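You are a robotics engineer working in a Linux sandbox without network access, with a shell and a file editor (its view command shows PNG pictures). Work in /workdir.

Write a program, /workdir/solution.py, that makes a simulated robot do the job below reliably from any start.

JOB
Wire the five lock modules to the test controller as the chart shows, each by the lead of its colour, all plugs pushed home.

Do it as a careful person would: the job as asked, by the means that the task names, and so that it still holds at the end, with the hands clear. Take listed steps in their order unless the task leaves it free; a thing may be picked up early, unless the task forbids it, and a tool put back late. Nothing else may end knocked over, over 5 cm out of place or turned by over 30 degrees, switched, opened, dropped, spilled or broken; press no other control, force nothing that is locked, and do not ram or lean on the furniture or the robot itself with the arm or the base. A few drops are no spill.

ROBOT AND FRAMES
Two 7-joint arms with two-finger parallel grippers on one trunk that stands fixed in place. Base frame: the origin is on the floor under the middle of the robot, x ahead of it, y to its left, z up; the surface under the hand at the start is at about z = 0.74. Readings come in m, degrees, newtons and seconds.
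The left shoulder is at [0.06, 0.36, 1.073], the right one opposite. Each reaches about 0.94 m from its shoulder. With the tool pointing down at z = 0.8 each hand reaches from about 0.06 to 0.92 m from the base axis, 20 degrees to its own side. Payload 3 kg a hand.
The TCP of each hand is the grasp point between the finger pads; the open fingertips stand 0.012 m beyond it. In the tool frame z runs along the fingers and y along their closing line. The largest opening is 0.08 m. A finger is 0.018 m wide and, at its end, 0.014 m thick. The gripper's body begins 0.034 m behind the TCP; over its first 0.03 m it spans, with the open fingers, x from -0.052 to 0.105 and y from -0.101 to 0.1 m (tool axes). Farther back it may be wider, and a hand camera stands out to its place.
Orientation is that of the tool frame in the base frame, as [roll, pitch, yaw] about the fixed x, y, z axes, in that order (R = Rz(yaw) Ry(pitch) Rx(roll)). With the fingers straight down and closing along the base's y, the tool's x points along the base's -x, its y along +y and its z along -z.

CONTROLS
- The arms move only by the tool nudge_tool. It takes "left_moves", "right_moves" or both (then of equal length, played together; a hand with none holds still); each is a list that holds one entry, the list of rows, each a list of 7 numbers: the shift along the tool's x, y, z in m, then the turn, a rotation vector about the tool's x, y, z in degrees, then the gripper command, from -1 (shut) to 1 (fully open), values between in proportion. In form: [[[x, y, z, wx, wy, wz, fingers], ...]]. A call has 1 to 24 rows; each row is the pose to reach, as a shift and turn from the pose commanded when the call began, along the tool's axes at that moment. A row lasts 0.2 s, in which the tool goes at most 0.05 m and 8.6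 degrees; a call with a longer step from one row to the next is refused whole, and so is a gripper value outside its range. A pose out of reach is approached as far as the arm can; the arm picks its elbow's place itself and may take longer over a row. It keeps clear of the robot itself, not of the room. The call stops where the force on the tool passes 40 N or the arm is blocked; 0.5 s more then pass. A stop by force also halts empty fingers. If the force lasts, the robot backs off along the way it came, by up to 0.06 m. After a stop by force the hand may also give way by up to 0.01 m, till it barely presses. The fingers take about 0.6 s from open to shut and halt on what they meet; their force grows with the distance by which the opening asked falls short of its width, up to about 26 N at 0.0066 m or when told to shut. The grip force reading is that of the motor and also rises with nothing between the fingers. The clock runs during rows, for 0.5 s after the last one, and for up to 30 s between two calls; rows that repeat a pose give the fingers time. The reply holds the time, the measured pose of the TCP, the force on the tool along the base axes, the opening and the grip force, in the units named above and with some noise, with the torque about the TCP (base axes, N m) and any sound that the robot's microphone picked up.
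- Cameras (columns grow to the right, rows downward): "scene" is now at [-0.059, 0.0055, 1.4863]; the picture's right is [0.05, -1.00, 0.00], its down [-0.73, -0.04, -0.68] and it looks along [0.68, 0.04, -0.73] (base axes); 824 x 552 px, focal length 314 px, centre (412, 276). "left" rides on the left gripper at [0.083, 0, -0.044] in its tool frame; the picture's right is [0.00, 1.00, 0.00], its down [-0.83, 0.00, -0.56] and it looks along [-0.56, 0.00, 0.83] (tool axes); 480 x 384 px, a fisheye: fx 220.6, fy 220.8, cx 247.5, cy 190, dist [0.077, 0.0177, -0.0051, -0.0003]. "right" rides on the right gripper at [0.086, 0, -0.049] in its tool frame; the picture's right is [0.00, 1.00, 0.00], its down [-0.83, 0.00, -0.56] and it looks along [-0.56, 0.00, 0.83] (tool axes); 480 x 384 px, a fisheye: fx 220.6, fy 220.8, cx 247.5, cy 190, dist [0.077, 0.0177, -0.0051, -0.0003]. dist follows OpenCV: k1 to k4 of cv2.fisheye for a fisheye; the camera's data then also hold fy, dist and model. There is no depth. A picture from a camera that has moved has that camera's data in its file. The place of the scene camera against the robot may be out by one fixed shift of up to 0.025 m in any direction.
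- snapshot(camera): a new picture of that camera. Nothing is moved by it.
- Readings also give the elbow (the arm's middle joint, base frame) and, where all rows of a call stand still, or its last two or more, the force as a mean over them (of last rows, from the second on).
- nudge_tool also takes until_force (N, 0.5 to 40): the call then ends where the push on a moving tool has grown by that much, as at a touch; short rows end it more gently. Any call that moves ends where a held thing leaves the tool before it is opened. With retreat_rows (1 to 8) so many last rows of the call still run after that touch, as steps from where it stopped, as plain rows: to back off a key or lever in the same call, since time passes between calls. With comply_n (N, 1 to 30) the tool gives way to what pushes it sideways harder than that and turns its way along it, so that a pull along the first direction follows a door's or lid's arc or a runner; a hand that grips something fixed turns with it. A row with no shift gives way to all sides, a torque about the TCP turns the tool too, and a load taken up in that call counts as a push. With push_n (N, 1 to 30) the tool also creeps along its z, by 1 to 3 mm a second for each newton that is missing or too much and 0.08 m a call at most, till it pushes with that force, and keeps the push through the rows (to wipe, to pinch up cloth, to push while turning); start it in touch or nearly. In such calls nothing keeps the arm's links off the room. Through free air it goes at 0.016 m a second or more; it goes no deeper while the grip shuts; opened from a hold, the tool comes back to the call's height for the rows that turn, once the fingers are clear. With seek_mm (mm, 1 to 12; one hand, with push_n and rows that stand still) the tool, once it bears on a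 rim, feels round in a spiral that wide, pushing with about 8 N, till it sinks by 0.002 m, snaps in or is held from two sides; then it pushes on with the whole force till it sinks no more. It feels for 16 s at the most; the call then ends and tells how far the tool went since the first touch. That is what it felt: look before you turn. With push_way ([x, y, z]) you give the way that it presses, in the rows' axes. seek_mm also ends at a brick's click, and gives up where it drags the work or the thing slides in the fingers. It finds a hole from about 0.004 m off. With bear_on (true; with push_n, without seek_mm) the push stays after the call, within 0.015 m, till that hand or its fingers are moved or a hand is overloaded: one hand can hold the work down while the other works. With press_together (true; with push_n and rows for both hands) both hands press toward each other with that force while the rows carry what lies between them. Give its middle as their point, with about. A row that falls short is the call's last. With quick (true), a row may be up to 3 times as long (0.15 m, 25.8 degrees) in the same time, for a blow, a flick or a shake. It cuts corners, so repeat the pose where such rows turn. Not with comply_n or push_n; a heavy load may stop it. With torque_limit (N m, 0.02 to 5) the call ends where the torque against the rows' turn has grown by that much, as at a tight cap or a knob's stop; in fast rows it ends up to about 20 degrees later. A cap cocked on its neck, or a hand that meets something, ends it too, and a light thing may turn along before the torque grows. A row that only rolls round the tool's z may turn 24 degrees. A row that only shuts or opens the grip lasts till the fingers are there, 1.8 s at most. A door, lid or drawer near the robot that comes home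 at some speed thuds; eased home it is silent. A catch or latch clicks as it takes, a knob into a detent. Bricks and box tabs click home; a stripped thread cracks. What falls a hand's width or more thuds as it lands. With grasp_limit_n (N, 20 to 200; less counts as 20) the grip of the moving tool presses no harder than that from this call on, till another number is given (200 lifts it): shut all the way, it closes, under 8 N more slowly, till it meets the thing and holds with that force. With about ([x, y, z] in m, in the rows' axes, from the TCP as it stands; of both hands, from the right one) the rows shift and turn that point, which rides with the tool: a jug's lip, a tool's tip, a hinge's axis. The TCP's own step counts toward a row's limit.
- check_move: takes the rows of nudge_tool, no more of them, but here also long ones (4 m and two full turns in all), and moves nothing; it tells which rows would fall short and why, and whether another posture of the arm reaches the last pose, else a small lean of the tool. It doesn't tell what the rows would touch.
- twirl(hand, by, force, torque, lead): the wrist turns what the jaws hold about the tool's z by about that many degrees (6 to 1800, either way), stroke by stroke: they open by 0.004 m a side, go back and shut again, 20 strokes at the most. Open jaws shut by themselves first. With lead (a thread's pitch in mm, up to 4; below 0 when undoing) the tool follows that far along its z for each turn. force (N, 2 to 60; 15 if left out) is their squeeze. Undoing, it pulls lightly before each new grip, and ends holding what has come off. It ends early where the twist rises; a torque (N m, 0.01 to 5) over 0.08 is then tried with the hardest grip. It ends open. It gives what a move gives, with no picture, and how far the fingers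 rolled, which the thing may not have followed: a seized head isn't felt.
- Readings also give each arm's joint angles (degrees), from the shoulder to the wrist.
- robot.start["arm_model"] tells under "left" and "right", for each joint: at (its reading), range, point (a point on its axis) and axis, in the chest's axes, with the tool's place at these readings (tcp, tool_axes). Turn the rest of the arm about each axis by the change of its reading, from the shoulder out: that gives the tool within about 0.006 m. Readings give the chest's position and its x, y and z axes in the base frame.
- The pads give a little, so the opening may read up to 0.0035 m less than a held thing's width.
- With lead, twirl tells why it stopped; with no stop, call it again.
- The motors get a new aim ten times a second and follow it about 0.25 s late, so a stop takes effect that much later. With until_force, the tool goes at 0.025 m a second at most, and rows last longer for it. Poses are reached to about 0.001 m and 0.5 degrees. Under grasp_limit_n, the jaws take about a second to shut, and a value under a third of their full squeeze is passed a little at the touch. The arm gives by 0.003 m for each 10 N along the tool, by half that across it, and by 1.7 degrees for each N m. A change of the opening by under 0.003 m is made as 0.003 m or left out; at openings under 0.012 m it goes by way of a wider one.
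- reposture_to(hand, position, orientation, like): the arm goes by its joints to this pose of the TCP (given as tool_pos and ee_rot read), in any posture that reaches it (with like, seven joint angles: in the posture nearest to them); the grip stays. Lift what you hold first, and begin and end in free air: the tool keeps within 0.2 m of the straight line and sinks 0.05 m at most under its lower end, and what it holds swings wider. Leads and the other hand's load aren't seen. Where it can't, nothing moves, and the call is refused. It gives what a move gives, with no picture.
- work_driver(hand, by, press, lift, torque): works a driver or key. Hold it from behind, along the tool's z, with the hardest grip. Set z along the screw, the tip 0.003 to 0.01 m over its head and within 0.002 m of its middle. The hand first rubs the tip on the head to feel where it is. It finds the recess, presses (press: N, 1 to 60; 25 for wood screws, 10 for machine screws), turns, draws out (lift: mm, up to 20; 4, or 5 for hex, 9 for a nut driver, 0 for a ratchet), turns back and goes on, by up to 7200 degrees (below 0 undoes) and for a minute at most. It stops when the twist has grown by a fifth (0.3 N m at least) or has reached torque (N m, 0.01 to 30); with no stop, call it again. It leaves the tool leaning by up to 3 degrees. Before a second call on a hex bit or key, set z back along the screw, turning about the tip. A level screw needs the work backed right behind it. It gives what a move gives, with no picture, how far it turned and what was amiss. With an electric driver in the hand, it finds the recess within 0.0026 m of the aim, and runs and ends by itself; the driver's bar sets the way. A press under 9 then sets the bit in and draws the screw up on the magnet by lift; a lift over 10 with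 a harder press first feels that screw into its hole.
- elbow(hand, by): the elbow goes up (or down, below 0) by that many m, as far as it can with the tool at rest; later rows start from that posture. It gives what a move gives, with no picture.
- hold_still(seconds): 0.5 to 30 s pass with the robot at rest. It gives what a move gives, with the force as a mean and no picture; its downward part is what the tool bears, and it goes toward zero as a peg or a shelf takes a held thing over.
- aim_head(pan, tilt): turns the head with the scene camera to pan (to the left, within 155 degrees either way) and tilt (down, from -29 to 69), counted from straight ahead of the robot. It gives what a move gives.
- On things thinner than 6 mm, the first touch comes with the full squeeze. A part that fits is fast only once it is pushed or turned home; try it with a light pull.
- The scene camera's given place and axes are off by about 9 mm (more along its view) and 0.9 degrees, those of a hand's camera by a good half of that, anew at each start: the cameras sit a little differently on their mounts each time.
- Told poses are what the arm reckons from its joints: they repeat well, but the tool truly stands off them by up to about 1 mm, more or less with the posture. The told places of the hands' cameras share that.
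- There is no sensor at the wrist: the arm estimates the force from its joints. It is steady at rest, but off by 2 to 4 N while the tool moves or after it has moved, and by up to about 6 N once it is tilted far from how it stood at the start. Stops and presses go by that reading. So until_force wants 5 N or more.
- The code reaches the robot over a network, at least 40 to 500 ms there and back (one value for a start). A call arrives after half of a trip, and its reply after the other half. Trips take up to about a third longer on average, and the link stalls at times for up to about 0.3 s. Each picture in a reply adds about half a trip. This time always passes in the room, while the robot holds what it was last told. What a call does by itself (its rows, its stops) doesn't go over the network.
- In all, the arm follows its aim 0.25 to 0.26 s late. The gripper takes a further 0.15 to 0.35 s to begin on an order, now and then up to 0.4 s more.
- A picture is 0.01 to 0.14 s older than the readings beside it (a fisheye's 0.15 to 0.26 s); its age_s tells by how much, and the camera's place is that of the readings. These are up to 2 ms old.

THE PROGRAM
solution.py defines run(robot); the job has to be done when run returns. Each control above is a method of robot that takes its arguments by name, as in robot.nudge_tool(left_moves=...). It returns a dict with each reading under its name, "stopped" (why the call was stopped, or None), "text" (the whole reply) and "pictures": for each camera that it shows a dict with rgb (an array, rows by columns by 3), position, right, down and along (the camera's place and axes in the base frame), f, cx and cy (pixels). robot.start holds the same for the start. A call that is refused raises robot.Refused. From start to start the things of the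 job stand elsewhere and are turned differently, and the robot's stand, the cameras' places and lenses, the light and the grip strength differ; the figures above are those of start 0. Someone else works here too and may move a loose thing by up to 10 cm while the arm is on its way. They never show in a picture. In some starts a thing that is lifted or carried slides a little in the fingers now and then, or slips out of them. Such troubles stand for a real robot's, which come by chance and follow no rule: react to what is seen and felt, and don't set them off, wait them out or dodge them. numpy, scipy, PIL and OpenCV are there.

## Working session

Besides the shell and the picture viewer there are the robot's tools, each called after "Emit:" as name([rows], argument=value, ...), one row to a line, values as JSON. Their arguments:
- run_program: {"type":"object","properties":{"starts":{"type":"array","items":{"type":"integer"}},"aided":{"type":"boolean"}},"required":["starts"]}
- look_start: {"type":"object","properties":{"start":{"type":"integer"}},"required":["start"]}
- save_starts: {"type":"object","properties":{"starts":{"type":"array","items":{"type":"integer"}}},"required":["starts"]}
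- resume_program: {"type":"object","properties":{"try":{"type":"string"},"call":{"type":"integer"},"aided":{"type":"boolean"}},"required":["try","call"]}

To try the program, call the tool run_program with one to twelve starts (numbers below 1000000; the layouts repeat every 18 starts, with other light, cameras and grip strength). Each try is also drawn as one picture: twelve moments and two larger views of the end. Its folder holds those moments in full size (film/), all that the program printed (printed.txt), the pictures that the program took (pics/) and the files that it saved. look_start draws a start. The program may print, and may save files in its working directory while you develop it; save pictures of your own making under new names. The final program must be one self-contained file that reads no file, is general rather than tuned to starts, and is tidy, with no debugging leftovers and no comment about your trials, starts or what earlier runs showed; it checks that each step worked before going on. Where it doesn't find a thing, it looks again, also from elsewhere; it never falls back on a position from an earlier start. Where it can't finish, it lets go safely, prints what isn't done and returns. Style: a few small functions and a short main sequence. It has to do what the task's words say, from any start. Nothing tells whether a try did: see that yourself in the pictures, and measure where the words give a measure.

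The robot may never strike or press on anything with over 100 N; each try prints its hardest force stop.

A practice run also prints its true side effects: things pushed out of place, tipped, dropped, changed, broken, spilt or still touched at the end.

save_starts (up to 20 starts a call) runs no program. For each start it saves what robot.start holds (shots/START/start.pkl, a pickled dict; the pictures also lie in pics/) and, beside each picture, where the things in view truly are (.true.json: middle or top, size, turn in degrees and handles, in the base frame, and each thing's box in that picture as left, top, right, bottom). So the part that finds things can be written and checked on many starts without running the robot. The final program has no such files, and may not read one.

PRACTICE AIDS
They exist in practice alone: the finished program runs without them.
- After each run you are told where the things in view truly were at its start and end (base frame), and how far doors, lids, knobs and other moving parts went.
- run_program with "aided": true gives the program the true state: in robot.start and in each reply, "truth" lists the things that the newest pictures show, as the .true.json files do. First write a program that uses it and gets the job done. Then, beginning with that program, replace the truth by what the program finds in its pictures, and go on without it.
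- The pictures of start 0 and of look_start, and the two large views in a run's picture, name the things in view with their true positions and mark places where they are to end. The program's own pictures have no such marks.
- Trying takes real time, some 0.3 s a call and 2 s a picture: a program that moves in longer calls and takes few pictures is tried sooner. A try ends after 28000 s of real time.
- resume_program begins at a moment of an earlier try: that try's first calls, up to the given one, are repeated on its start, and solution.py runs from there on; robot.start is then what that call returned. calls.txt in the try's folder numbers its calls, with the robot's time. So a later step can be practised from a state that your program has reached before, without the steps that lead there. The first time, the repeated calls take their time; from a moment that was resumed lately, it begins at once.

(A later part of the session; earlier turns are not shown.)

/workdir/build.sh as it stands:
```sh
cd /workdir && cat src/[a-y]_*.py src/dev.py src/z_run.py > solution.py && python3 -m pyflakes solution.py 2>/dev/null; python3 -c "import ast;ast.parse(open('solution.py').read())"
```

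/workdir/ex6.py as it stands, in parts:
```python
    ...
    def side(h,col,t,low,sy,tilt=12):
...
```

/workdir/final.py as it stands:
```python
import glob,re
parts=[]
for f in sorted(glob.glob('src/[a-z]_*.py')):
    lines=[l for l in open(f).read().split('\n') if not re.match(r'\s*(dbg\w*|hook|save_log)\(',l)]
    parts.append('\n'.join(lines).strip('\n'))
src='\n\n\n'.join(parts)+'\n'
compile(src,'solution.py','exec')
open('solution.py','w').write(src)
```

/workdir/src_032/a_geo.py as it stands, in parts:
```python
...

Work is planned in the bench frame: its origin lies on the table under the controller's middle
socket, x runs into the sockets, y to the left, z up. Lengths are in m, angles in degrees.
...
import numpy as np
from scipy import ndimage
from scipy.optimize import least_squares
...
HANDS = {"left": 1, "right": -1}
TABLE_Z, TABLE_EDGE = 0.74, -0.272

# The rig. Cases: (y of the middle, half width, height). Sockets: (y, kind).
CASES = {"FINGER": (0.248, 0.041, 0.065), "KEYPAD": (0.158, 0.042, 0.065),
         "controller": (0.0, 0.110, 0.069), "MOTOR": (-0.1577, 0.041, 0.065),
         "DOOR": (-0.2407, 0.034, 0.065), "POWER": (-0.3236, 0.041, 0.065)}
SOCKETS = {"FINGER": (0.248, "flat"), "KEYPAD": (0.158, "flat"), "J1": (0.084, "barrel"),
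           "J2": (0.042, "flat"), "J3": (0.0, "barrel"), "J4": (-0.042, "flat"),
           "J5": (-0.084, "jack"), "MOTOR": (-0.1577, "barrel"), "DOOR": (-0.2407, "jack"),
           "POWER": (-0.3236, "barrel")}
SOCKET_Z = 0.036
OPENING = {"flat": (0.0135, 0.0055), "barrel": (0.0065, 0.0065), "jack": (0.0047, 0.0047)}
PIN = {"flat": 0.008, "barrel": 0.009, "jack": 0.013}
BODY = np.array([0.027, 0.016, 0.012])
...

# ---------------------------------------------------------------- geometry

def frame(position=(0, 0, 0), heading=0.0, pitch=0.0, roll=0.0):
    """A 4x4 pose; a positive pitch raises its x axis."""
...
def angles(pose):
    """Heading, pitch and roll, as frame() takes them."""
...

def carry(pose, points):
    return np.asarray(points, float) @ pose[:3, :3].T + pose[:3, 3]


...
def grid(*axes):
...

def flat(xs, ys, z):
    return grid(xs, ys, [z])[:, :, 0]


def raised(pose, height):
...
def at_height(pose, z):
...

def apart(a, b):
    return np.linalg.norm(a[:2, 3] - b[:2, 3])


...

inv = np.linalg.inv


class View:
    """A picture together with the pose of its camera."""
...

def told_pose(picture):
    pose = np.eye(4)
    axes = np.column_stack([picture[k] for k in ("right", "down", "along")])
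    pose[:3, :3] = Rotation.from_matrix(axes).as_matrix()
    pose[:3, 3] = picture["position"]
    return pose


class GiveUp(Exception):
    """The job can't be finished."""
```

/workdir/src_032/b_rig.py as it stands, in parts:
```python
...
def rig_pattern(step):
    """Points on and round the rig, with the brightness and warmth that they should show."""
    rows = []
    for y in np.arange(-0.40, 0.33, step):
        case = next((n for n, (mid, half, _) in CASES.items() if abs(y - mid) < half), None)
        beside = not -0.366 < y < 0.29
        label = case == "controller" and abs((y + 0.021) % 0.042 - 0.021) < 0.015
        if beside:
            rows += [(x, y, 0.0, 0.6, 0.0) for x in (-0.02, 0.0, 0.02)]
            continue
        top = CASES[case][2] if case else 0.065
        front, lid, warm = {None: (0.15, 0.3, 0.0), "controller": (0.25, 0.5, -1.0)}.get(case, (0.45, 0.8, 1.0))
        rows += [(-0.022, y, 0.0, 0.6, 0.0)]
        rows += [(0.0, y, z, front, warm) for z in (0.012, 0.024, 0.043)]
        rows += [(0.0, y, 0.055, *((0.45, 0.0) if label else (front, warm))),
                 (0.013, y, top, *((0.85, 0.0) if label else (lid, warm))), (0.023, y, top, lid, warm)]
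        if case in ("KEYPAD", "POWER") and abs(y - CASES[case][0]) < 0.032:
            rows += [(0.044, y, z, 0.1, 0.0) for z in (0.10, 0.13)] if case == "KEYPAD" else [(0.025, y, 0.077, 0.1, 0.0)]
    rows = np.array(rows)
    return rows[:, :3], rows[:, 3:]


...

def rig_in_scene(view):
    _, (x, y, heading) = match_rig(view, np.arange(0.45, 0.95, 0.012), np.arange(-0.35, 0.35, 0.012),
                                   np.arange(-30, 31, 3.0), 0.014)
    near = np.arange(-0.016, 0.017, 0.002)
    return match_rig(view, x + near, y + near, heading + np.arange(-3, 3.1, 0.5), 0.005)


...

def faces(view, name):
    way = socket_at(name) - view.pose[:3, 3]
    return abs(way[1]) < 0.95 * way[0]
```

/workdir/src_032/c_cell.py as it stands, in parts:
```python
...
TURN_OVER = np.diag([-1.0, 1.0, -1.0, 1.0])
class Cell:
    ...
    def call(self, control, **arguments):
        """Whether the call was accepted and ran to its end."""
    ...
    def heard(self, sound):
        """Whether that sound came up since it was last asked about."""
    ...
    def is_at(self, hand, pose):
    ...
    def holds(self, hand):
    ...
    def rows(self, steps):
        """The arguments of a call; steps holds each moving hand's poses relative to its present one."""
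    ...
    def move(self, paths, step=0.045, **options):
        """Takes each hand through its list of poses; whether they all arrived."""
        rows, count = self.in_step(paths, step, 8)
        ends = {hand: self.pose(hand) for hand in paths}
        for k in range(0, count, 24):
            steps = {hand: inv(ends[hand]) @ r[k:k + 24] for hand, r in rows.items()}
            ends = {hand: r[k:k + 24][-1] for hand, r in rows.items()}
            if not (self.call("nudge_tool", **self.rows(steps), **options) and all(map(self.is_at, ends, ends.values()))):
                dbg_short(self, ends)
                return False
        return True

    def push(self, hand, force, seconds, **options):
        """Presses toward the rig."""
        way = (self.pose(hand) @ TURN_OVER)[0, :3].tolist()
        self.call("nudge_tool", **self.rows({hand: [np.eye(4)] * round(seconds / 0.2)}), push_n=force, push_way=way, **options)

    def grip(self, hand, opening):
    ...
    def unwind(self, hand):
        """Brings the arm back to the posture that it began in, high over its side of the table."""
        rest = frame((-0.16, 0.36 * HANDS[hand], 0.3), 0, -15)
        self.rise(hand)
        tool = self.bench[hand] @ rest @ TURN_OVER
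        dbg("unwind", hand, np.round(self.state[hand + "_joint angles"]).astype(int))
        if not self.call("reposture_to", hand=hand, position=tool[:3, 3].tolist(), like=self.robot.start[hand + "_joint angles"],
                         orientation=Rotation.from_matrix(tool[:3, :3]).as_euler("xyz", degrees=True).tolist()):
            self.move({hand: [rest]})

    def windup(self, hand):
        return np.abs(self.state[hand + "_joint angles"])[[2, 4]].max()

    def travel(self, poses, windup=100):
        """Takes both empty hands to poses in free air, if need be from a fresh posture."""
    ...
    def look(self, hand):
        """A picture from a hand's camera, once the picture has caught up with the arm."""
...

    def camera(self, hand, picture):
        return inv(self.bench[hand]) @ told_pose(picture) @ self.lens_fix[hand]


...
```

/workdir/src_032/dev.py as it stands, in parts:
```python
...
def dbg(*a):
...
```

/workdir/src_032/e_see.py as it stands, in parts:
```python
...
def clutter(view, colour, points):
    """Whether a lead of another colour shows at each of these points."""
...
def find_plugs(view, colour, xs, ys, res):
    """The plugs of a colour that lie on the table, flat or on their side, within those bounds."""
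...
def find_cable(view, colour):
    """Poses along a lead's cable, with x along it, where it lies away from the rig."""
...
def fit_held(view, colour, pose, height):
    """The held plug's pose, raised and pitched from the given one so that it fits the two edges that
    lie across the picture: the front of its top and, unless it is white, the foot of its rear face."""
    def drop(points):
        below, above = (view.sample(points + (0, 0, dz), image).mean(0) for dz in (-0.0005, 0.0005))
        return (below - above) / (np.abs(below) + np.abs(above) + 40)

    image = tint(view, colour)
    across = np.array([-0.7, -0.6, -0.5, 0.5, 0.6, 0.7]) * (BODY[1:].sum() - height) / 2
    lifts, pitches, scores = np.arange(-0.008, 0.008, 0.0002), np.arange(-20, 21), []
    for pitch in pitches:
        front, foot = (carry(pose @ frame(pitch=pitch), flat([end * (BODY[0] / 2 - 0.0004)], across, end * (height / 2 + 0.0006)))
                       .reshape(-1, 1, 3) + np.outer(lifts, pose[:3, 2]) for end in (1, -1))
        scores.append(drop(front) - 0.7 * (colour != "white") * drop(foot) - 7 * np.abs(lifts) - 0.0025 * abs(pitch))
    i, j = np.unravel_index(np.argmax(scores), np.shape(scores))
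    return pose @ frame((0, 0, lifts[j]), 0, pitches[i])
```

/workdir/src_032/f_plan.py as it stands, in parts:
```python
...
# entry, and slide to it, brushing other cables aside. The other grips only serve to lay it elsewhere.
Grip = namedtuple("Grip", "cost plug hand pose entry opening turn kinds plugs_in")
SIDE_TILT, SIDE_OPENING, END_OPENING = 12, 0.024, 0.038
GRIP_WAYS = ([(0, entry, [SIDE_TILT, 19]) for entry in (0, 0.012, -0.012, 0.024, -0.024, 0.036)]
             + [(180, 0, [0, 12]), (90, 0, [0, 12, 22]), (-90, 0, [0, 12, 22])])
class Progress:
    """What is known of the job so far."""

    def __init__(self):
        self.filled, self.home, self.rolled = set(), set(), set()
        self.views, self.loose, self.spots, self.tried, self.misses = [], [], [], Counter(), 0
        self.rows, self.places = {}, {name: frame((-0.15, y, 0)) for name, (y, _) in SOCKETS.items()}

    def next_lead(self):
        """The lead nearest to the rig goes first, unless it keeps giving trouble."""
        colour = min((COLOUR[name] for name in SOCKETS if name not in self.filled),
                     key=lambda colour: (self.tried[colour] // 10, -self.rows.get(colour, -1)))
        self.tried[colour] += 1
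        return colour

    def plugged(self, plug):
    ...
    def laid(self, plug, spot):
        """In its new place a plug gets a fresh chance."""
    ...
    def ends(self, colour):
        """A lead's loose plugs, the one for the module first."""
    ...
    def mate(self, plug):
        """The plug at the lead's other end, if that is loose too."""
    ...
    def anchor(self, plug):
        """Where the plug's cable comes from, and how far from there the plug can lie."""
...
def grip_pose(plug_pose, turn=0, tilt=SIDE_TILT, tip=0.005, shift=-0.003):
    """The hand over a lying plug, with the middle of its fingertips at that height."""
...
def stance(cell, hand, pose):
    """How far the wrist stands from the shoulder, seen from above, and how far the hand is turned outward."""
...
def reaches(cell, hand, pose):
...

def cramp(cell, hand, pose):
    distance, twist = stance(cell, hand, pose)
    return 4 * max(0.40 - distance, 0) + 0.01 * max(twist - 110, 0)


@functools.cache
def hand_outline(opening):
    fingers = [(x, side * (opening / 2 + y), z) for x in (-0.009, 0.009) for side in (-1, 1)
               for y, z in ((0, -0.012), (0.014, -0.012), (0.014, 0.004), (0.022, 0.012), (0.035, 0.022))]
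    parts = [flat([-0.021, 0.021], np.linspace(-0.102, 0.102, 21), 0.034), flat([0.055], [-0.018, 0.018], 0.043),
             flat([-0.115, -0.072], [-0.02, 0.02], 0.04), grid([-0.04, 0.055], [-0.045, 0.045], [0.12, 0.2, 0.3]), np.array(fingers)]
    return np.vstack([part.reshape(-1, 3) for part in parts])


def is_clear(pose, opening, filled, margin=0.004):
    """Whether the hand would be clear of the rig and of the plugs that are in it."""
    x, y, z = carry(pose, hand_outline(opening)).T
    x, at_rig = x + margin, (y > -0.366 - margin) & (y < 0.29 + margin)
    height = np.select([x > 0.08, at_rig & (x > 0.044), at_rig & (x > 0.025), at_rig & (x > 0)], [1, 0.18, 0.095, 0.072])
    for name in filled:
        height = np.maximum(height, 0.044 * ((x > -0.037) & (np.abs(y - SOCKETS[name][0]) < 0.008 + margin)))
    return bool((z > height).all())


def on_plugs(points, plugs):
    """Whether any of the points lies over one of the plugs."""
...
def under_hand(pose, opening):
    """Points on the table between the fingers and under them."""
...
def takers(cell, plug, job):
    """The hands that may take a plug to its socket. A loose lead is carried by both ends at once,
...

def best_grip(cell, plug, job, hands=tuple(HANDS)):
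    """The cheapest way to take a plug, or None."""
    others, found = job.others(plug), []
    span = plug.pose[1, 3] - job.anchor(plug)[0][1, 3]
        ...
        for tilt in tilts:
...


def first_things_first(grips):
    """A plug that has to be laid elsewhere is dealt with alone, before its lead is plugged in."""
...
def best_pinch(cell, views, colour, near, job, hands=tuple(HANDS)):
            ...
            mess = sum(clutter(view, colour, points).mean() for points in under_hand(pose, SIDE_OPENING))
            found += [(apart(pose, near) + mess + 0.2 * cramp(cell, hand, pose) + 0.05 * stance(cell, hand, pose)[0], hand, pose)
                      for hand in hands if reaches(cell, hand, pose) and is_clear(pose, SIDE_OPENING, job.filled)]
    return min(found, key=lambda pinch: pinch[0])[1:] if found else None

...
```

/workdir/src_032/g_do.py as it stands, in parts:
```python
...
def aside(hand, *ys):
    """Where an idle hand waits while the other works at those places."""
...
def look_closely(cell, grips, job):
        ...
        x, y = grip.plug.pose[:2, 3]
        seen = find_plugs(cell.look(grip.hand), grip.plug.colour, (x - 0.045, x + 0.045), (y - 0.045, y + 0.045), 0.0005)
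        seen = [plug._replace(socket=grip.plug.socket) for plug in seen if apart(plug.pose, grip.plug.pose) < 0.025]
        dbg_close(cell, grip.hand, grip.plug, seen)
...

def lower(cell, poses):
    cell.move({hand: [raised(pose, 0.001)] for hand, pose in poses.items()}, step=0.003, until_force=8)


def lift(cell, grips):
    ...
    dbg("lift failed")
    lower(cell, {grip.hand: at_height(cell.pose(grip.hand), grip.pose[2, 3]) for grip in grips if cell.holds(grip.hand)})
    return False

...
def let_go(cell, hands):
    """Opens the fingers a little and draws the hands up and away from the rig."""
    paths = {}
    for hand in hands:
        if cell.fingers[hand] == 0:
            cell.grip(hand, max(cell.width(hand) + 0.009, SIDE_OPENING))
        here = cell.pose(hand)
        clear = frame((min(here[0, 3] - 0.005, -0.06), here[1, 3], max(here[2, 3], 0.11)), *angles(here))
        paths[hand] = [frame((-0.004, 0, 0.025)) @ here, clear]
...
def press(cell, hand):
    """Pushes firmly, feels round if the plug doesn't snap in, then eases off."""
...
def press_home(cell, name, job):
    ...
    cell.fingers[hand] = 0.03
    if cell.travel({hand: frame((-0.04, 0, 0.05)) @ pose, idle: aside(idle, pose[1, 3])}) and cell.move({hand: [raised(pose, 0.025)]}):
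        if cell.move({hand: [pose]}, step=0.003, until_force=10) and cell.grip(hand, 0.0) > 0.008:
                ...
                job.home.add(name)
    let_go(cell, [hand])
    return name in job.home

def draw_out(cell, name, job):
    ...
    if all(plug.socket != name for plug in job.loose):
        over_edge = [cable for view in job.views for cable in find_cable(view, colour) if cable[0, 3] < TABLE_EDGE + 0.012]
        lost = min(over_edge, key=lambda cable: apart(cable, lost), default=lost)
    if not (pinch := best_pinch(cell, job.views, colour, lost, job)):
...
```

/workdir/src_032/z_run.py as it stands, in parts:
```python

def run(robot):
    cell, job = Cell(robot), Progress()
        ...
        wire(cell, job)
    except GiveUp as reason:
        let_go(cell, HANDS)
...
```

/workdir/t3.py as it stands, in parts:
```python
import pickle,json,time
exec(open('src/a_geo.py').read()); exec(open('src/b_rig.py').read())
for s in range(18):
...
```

```bash
cd /workdir && python3 - <<'E'
def sub(p,a,b):
    p='src/'+p; s=open(p).read(); assert s.count(a)==1,(p,a,s.count(a)); open(p,'w').write(s.replace(a,b))
def between(p,a,b,new):
    p='src/'+p; s=open(p).read(); i=s.index(a); j=s.index(b,i); open(p,'w').write(s[:i]+new+s[j:])

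sub('a_geo.py','''Work is planned in the bench frame:''','''The hand cameras find the rig's sockets and the plugs. The hands take a lead by both plugs and push
these home in turn; a plug that lies badly is first laid at a free spot. After every step the
robot looks again.

Work is planned in the bench frame:''')
sub('a_geo.py','''# The rig. Cases: (y of the middle, half width, height). Sockets: (y, kind).''','''# The rig. Cases: (y of the middle, half width, height). Sockets, from the left: (y, kind).''')
sub('a_geo.py','''OPENING = {''','''
# By kind, a socket's width and height and a pin's length; a plug's length, width and height.
OPENING = {''')
sub('a_geo.py','''def carry(pose, points):
''','''def carry(pose, points):
    """Points given in a pose's own frame, in the frame outside."""
''')
sub('a_geo.py','''def flat(xs, ys, z):
''','''def flat(xs, ys, z):
    """A level grid of points."""
''')
sub('a_geo.py','''def apart(a, b):
''','''def apart(a, b):
    """The distance of two poses, seen from above."""
''')
sub('a_geo.py','''

inv = np.linalg.inv
''','')
sub('a_geo.py','''from scipy import ndimage''','''from numpy.linalg import inv
from scipy import ndimage''')
sub('a_geo.py','''def told_pose(picture):
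''','''def told_pose(picture):
    """The pose of a picture's camera in the base frame, as the robot gives it."""
''')
sub('a_geo.py','''

class GiveUp(Exception):
    """The job can't be finished."""
''','')
sub('a_geo.py','''

# ---------------------------------------------------------------- geometry''','''

class GiveUp(Exception):
    """The job can't be finished."""


# ---------------------------------------------------------------- geometry''')

sub('b_rig.py','''        if case in ("KEYPAD", "POWER") and abs(y - CASES[case][0]) < 0.032:
            rows += [(0.044, y, z, 0.1, 0.0) for z in (0.10, 0.13)] if case == "KEYPAD" else [(0.025, y, 0.077, 0.1, 0.0)]
''','''        if case in black_parts and abs(y - CASES[case][0]) < 0.032:
            rows += [(x, y, z, 0.1, 0.0) for x, z in black_parts[case]]
''')
sub('b_rig.py','''    rows = []
''','''    rows, black_parts = [], {"KEYPAD": [(0.044, 0.10), (0.044, 0.13)], "POWER": [(0.025, 0.077)]}
''')
sub('b_rig.py','''def rig_in_scene(view):
''','''def rig_in_scene(view):
    """The score and place of the rig, from a coarse search over the table and then a fine one."""
''')
sub('b_rig.py','''def faces(view, name):
''','''def faces(view, name):
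    """Whether the camera sees that socket from the front."""
''')

sub('c_cell.py','''            if not (self.call("nudge_tool", **self.rows(steps), **options) and all(map(self.is_at, ends, ends.values()))):
''','''            ran = self.call("nudge_tool", **self.rows(steps), **options)
            if not (ran and all(self.is_at(hand, end) for hand, end in ends.items())):
''')
sub('c_cell.py','''        way = (self.pose(hand) @ TURN_OVER)[0, :3].tolist()
        self.call("nudge_tool", **self.rows({hand: [np.eye(4)] * round(seconds / 0.2)}), push_n=force, push_way=way, **options)
''','''        still = self.rows({hand: [np.eye(4)] * round(seconds / 0.2)})
        way = (self.pose(hand) @ TURN_OVER)[0, :3].tolist()
        self.call("nudge_tool", **still, push_n=force, push_way=way, **options)
''')
between('c_cell.py','''        if not self.call("reposture_to"''','''            self.move({hand: [rest]})''','''        if not self.call("reposture_to", hand=hand, position=tool[:3, 3].tolist(),
                         orientation=Rotation.from_matrix(tool[:3, :3]).as_euler("xyz", degrees=True).tolist(),
                         like=self.robot.start[hand + "_joint angles"]):
''')
sub('c_cell.py','''    def windup(self, hand):
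''','''    def windup(self, hand):
        """How far the upper arm or the forearm has rolled."""
''')
sub('c_cell.py','''    def camera(self, hand, picture):
''','''    def camera(self, hand, picture):
        """The calibrated pose of the camera that took a picture."""
''')

sub('e_see.py','''    lifts, pitches, scores = np.arange(-0.008, 0.008, 0.0002), np.arange(-20, 21), []
    for pitch in pitches:
        front, foot = (carry(pose @ frame(pitch=pitch), flat([end * (BODY[0] / 2 - 0.0004)], across, end * (height / 2 + 0.0006)))
                       .reshape(-1, 1, 3) + np.outer(lifts, pose[:3, 2]) for end in (1, -1))
''','''    edges = [grid([end * (BODY[0] / 2 - 0.0004)], across, [end * (height / 2 + 0.0006)])[0] for end in (1, -1)]
    lifts, pitches, scores = np.arange(-0.008, 0.008, 0.0002), np.arange(-20, 21), []
    for pitch in pitches:
        front, foot = (carry(pose @ frame(pitch=pitch), edge) + np.outer(lifts, pose[:3, 2]) for edge in edges)
''')

sub('f_plan.py','''def hand_outline(opening):
''','''def hand_outline(opening):
    """Points on the hand's body, its camera, the wrist and the fingers."""
''')
sub('f_plan.py','''             flat([-0.115, -0.072], [-0.02, 0.02], 0.04), grid([-0.04, 0.055], [-0.045, 0.045], [0.12, 0.2, 0.3]), np.array(fingers)]
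''','''             flat([-0.115, -0.072], [-0.02, 0.02], 0.04), grid([-0.04, 0.055], [-0.045, 0.045], [0.12, 0.2, 0.3]),
             np.array(fingers)]
''')
sub('f_plan.py','''    height = np.select([x > 0.08, at_rig & (x > 0.044), at_rig & (x > 0.025), at_rig & (x > 0)], [1, 0.18, 0.095, 0.072])
''','''    height = np.select([x > 0.08, ~at_rig, x > 0.044, x > 0.025, x > 0], [1, 0, 0.18, 0.095, 0.072])
''')
sub('f_plan.py','''def cramp(cell, hand, pose):
''','''def cramp(cell, hand, pose):
    """How awkward a pose is for the arm."""
''')
between('f_plan.py','def best_grip(','def first_things_first(','''def grip_cost(cell, grip, job):
    """Grows with what lies in the fingers' way, with the work that is left, and with earlier attempts."""
    plug, others = grip.plug, job.others(grip.plug)
    (between, landing), (_, under) = (under_hand(pose, grip.opening) for pose in (grip.entry, grip.pose))
    cables = [clutter(plug.view, plug.colour, points).mean() for points in (between, landing)]
    far_side = HANDS[grip.hand] * (plug.pose[1, 3] + SOCKETS[plug.socket][0] + 0.04) < 0
    return (12 * min(cables[0], 0.12) + 1.5 * cables[1] + 3 * on_plugs(landing, others) + 0.8 * on_plugs(under, others)
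            + 8 * apart(grip.entry, grip.pose) + 1.2 * (not grip.plugs_in) + 0.3 * (abs(grip.turn) == 90)
            + 0.4 * sum(job.tried[kind] for kind in grip.kinds) + cramp(cell, grip.hand, grip.pose) + 0.2 * far_side)


def best_grip(cell, plug, job, hands=tuple(HANDS)):
    """The cheapest way to take a plug, or None."""
    span, found = plug.pose[1, 3] - job.anchor(plug)[0][1, 3], []
    lies_well = plug.socket not in job.rolled and (abs(span) > 0.33 or not job.mate(plug))
    turn_to_lay = np.copysign(90, span) - angles(plug.pose)[0]
    for (turn, entry, tilts), hand in itertools.product(GRIP_WAYS, hands):
        opening, shift = (END_OPENING if abs(turn) == 90 else SIDE_OPENING), -0.003 * (turn == 0)
        _, under = under_hand(grip_pose(plug.pose, turn, shift=shift), opening)
        tip = 0.0085 if abs(turn) == 90 else 0.005 + 0.002 * (clutter(plug.view, plug.colour, under).mean() > 0.02)
        for tilt in tilts:
            pose, start = (grip_pose(plug.pose, turn, tilt, tip, shift + s) for s in (0, entry))
            if (all(is_clear(p, opening, job.filled) and reaches(cell, hand, p) for p in (pose, start))
                    and abs(angles(pose)[0] + turn_to_lay) < 150):
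                plugs_in = turn == 0 and lies_well and hand in takers(cell, plug, job)
                kinds = [(plug.socket, hand), (plug.socket, turn), (plug.socket, turn, entry)]
                grip = Grip(plug, hand, pose, start, opening, turn, kinds, plugs_in)
                found.append(grip._replace(cost=grip_cost(cell, grip, job)))
                break
    return min(found, key=lambda grip: grip.cost, default=None)


''')
sub('f_plan.py','''Grip = namedtuple("Grip", "cost plug hand pose entry opening turn kinds plugs_in")
SIDE_TILT, SIDE_OPENING, END_OPENING = 12, 0.024, 0.038
''','''Grip = namedtuple("Grip", "plug hand pose entry opening turn kinds plugs_in cost", defaults=[0])
SIDE_TILT, SIDE_OPENING, END_OPENING = 12, 0.024, 0.038
# The hand's turn against the plug, the entry's offset along the plug, and the tilts to choose from.
''')
sub('f_plan.py','''            found += [(apart(pose, near) + mess + 0.2 * cramp(cell, hand, pose) + 0.05 * stance(cell, hand, pose)[0], hand, pose)
                      for hand in hands if reaches(cell, hand, pose) and is_clear(pose, SIDE_OPENING, job.filled)]
''','''            for hand in hands:
                if reaches(cell, hand, pose) and is_clear(pose, SIDE_OPENING, job.filled):
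                    strain = 0.2 * cramp(cell, hand, pose) + 0.05 * stance(cell, hand, pose)[0]
                    found.append((apart(pose, near) + mess + strain, hand, pose))
''')
sub('f_plan.py','''    """What is known of the job so far."""
''','''    """What is known of the job so far.

    Sets of sockets: filled, with a plug in them; home, with the plug pushed home; rolled, whose plug
    lies on its side. loose: the plugs on the table. spots: where plugs have been laid. places: where
    each socket's plug was last. rows: each lead's x when first seen. tried: attempts, by their kind.
    """
''')

sub('g_do.py','''        seen = find_plugs(cell.look(grip.hand), grip.plug.colour, (x - 0.045, x + 0.045), (y - 0.045, y + 0.045), 0.0005)
''','''        view = cell.look(grip.hand)
        seen = find_plugs(view, grip.plug.colour, (x - 0.045, x + 0.045), (y - 0.045, y + 0.045), 0.0005)
''')
sub('g_do.py','''    lower(cell, {grip.hand: at_height(cell.pose(grip.hand), grip.pose[2, 3]) for grip in grips if cell.holds(grip.hand)})
''','''    kept = [grip for grip in grips if cell.holds(grip.hand)]
    lower(cell, {grip.hand: at_height(cell.pose(grip.hand), grip.pose[2, 3]) for grip in kept})
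''')
sub('g_do.py','''def lower(cell, poses):
''','''def lower(cell, poses):
    """Brings the hands slowly down to these poses, or till they touch."""
''')
between('g_do.py','''    if cell.travel({hand: frame((-0.04, 0, 0.05))''','''    let_go(cell, [hand])
    return name in job.home''','''    if (cell.travel({hand: frame((-0.04, 0, 0.05)) @ pose, idle: aside(idle, pose[1, 3])})
            and cell.move({hand: [raised(pose, 0.025)]}) and cell.move({hand: [pose]}, step=0.003, until_force=10)
            and cell.grip(hand, 0.0) > 0.008):
        dbg("again", name)
        press(cell, hand)
        if cell.heard("snap") or cell.pose(hand)[0, 3] > pose[0, 3] - 0.002:
            job.home.add(name)
''')
sub('g_do.py','''        over_edge = [cable for view in job.views for cable in find_cable(view, colour) if cable[0, 3] < TABLE_EDGE + 0.012]
''','''        cables = [cable for view in job.views for cable in find_cable(view, colour)]
        over_edge = [cable for cable in cables if cable[0, 3] < TABLE_EDGE + 0.012]
''')
sub('z_run.py','''    except GiveUp as reason:''','''        print("All five leads are plugged in.")
    except (GiveUp, robot.Refused) as reason:''')
sub('z_run.py','''def run(robot):''','''# ---------------------------------------------------------------- the job

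def run(robot):''')
E
python3 final.py; wc -l solution.py; awk 'length>120{print FNR": "$0}' solution.py
cat > t30.py <<'E'
# old and tidied code must plan and see alike
import glob,pickle,numpy as np,types
def load(files):
    g={}
    for f in files: exec(open(f).read(),g)
    return g
A=load(sorted(glob.glob('src_032/[a-y]_*.py'))+['src_032/dev.py']); A['dbg']=lambda *a:None
B=load(['solution.py'])
assert all(np.array_equal(a,b) for a,b in zip(A['rig_pattern'](0.005),B['rig_pattern'](0.005)))
n=m=0
for run in ('032_start81','032_start68','032_start83'):
    log=pickle.load(open(f'runs/{run}/log.pkl','rb'))
    ks=[i for i,l in enumerate(log) if l['tag']=='survey' and l['hand']=='left']
    for k in ks[:-1:2]:
        res=[]
        for G in (A,B):
            cell=types.SimpleNamespace(bench={'left':log[k]['bench'],'right':log[k+1]['bench']},heard=lambda s:False,snagged=False)
            job=G['Progress'](); job.views=[G['View'](l['pic'],l['pose']) for l in log[k:k+2]]
            G['check_sockets'](cell,job)
            job.loose=[p for c in G['WIRING'] for p in G['loose_ends'](job.views,c,job.filled)]
            gs=[G['best_grip'](cell,p,job) for p in job.loose]
            pin=G['best_pinch'](cell,job.views,'red',np.eye(4),job)
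            res.append([None if g is None else (g.hand,g.kinds,round(g.cost,6),g.pose.round(6).tolist()) for g in gs]+[pin and (pin[0],pin[1].round(6).tolist())])
        assert res[0]==res[1],(run,k); n+=len(res[0])
    for l in log:
        if 'held' in l:
            a,b=(G['fit_held'](G['View'](l['pic'],l['pose']),l['colour'],l['grip']@l['held'],0.012) for G in (A,B))
            assert np.allclose(a,b); m+=1
print('same',n,m)
import ast
tree=ast.parse(open('solution.py').read())
names={n.id for n in ast.walk(tree) if isinstance(n,ast.Name) and isinstance(n.ctx,ast.Load)}|{n.attr for n in ast.walk(tree) if isinstance(n,ast.Attribute)}
defs={n.name for n in ast.walk(tree) if isinstance(n,(ast.FunctionDef,ast.ClassDef))}|{n.id for n in ast.walk(tree) if isinstance(n,ast.Name) and isinstance(n.ctx,ast.Store)}|{(a.asname or a.name) for n in ast.walk(tree) if isinstance(n,(ast.Import,ast.ImportFrom)) for a in n.names}
print('unused',defs-names)
import builtins
args={a.arg for n in ast.walk(tree) if isinstance(n,ast.arguments) for a in n.args+[x for x in (n.vararg,n.kwarg) if x]}
print('undefined',{n.id for n in ast.walk(tree) if isinstance(n,ast.Name) and isinstance(n.ctx,ast.Load)}-defs-args-set(dir(builtins)))
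E
python3 t30.py; sed -n '1,50p' solution.py; tail -28 solution.py
```

```text
1123 solution.py
"""Wires the five lock modules to the test controller.

The hand cameras find the rig's sockets and the plugs. The hands take a lead by both plugs and push
these home in turn; a plug that lies badly is first laid at a free spot. After every step the
robot looks again.

Work is planned in the bench frame: its origin lies on the table under the controller's middle
socket, x runs into the sockets, y to the left, z up. Lengths are in m, angles in degrees.
"""
import functools
import itertools
import time
from collections import Counter, namedtuple

import cv2
import numpy as np
from numpy.linalg import inv
from scipy import ndimage
from scipy.optimize import least_squares
from scipy.spatial.transform import Rotation

HANDS = {"left": 1, "right": -1}
TABLE_Z, TABLE_EDGE = 0.74, -0.272

# The rig. Cases: (y of the middle, half width, height). Sockets, from the left: (y, kind).
CASES = {"FINGER": (0.248, 0.041, 0.065), "KEYPAD": (0.158, 0.042, 0.065),
         "controller": (0.0, 0.110, 0.069), "MOTOR": (-0.1577, 0.041, 0.065),
         "DOOR": (-0.2407, 0.034, 0.065), "POWER": (-0.3236, 0.041, 0.065)}
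SOCKETS = {"FINGER": (0.248, "flat"), "KEYPAD": (0.158, "flat"), "J1": (0.084, "barrel"),
           "J2": (0.042, "flat"), "J3": (0.0, "barrel"), "J4": (-0.042, "flat"),
           "J5": (-0.084, "jack"), "MOTOR": (-0.1577, "barrel"), "DOOR": (-0.2407, "jack"),
           "POWER": (-0.3236, "barrel")}
SOCKET_Z = 0.036

# By kind, a socket's width and height and a pin's length; a plug's length, width and height.
OPENING = {"flat": (0.0135, 0.0055), "barrel": (0.0065, 0.0065), "jack": (0.0047, 0.0047)}
PIN = {"flat": 0.008, "barrel": 0.009, "jack": 0.013}
BODY = np.array([0.027, 0.016, 0.012])

# The chart: each lead's two sockets, the left one first.
WIRING = {"white": ("FINGER", "J2"), "red": ("J1", "MOTOR"), "blue": ("KEYPAD", "J4"),
          "green": ("J5", "DOOR"), "yellow": ("J3", "POWER")}
COLOUR = {name: colour for colour, names in WIRING.items() for name in names}


class GiveUp(Exception):
    """The job can't be finished."""


# ---------------------------------------------------------------- geometry
        if draw_out(cell, sorted(stuck)[job.tried[colour] % len(stuck)], job):
            return True
    if all(grip.plugs_in for grip in grips):
        grips = shut_in(cell, colour, job) or grips
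    return bool(grips) and move_plugs(cell, first_things_first(grips), job)


def wire(cell, job):
    """Looks, moves a lead or a plug, and looks again, till all are home."""
    for _ in range(MAX_STEPS):
        survey(cell, job)
        if len(job.home) == len(SOCKETS):
            return
        job.misses = 0 if advance(cell, job) else job.misses + 1
    raise GiveUp("too many attempts")


# ---------------------------------------------------------------- the job

def run(robot):
    cell, job = Cell(robot), Progress()
    try:
        calibrate(cell)
        wire(cell, job)
        print("All five leads are plugged in.")
    except (GiveUp, robot.Refused) as reason:
        let_go(cell, HANDS)
        print(f"Stopped: {reason}. Not plugged in: {', '.join(sorted(SOCKETS.keys() - job.home))}.")Traceback (most recent call last):
  File "/workdir/t30.py", line 24, in <module>
    assert res[0]==res[1],(run,k); n+=len(res[0])
           ^^^^^^^^^^^^^^
AssertionError: ('032_start81', 10)
```

```bash
cd /workdir && python3 - <<'E'
s=open('t30.py').read()
s=s.replace("assert res[0]==res[1],(run,k); n+=len(res[0])","[print(run,k,a[:3],b[:3]) for a,b in zip(*res) if a!=b]; n+=len(res[0])")
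exec(s)
E
```

```text
032_start81 10 ('left', [('KEYPAD', 'left'), ('KEYPAD', -90), ('KEYPAD', -90, 0)], np.float64(1.558561)) ('left', [('KEYPAD', 'left'), ('KEYPAD', -90), ('KEYPAD', -90, 0)], np.float64(1.55856))
032_start83 16 ('left', [('FINGER', 'left'), ('FINGER', -90), ('FINGER', -90, 0)], np.float64(1.585103)) ('left', [('FINGER', 'left'), ('FINGER', -90), ('FINGER', -90, 0)], np.float64(1.585102))
same 161 31
unused {'__init__', '_', 'run'}
undefined {'reason'}
```

```bash
cd /workdir && cp solution.py final_v1.py && cp -r src src_final1 && md5sum solution.py
```

```text
0e770d3957501c482916d0a43acd2932  solution.py
```

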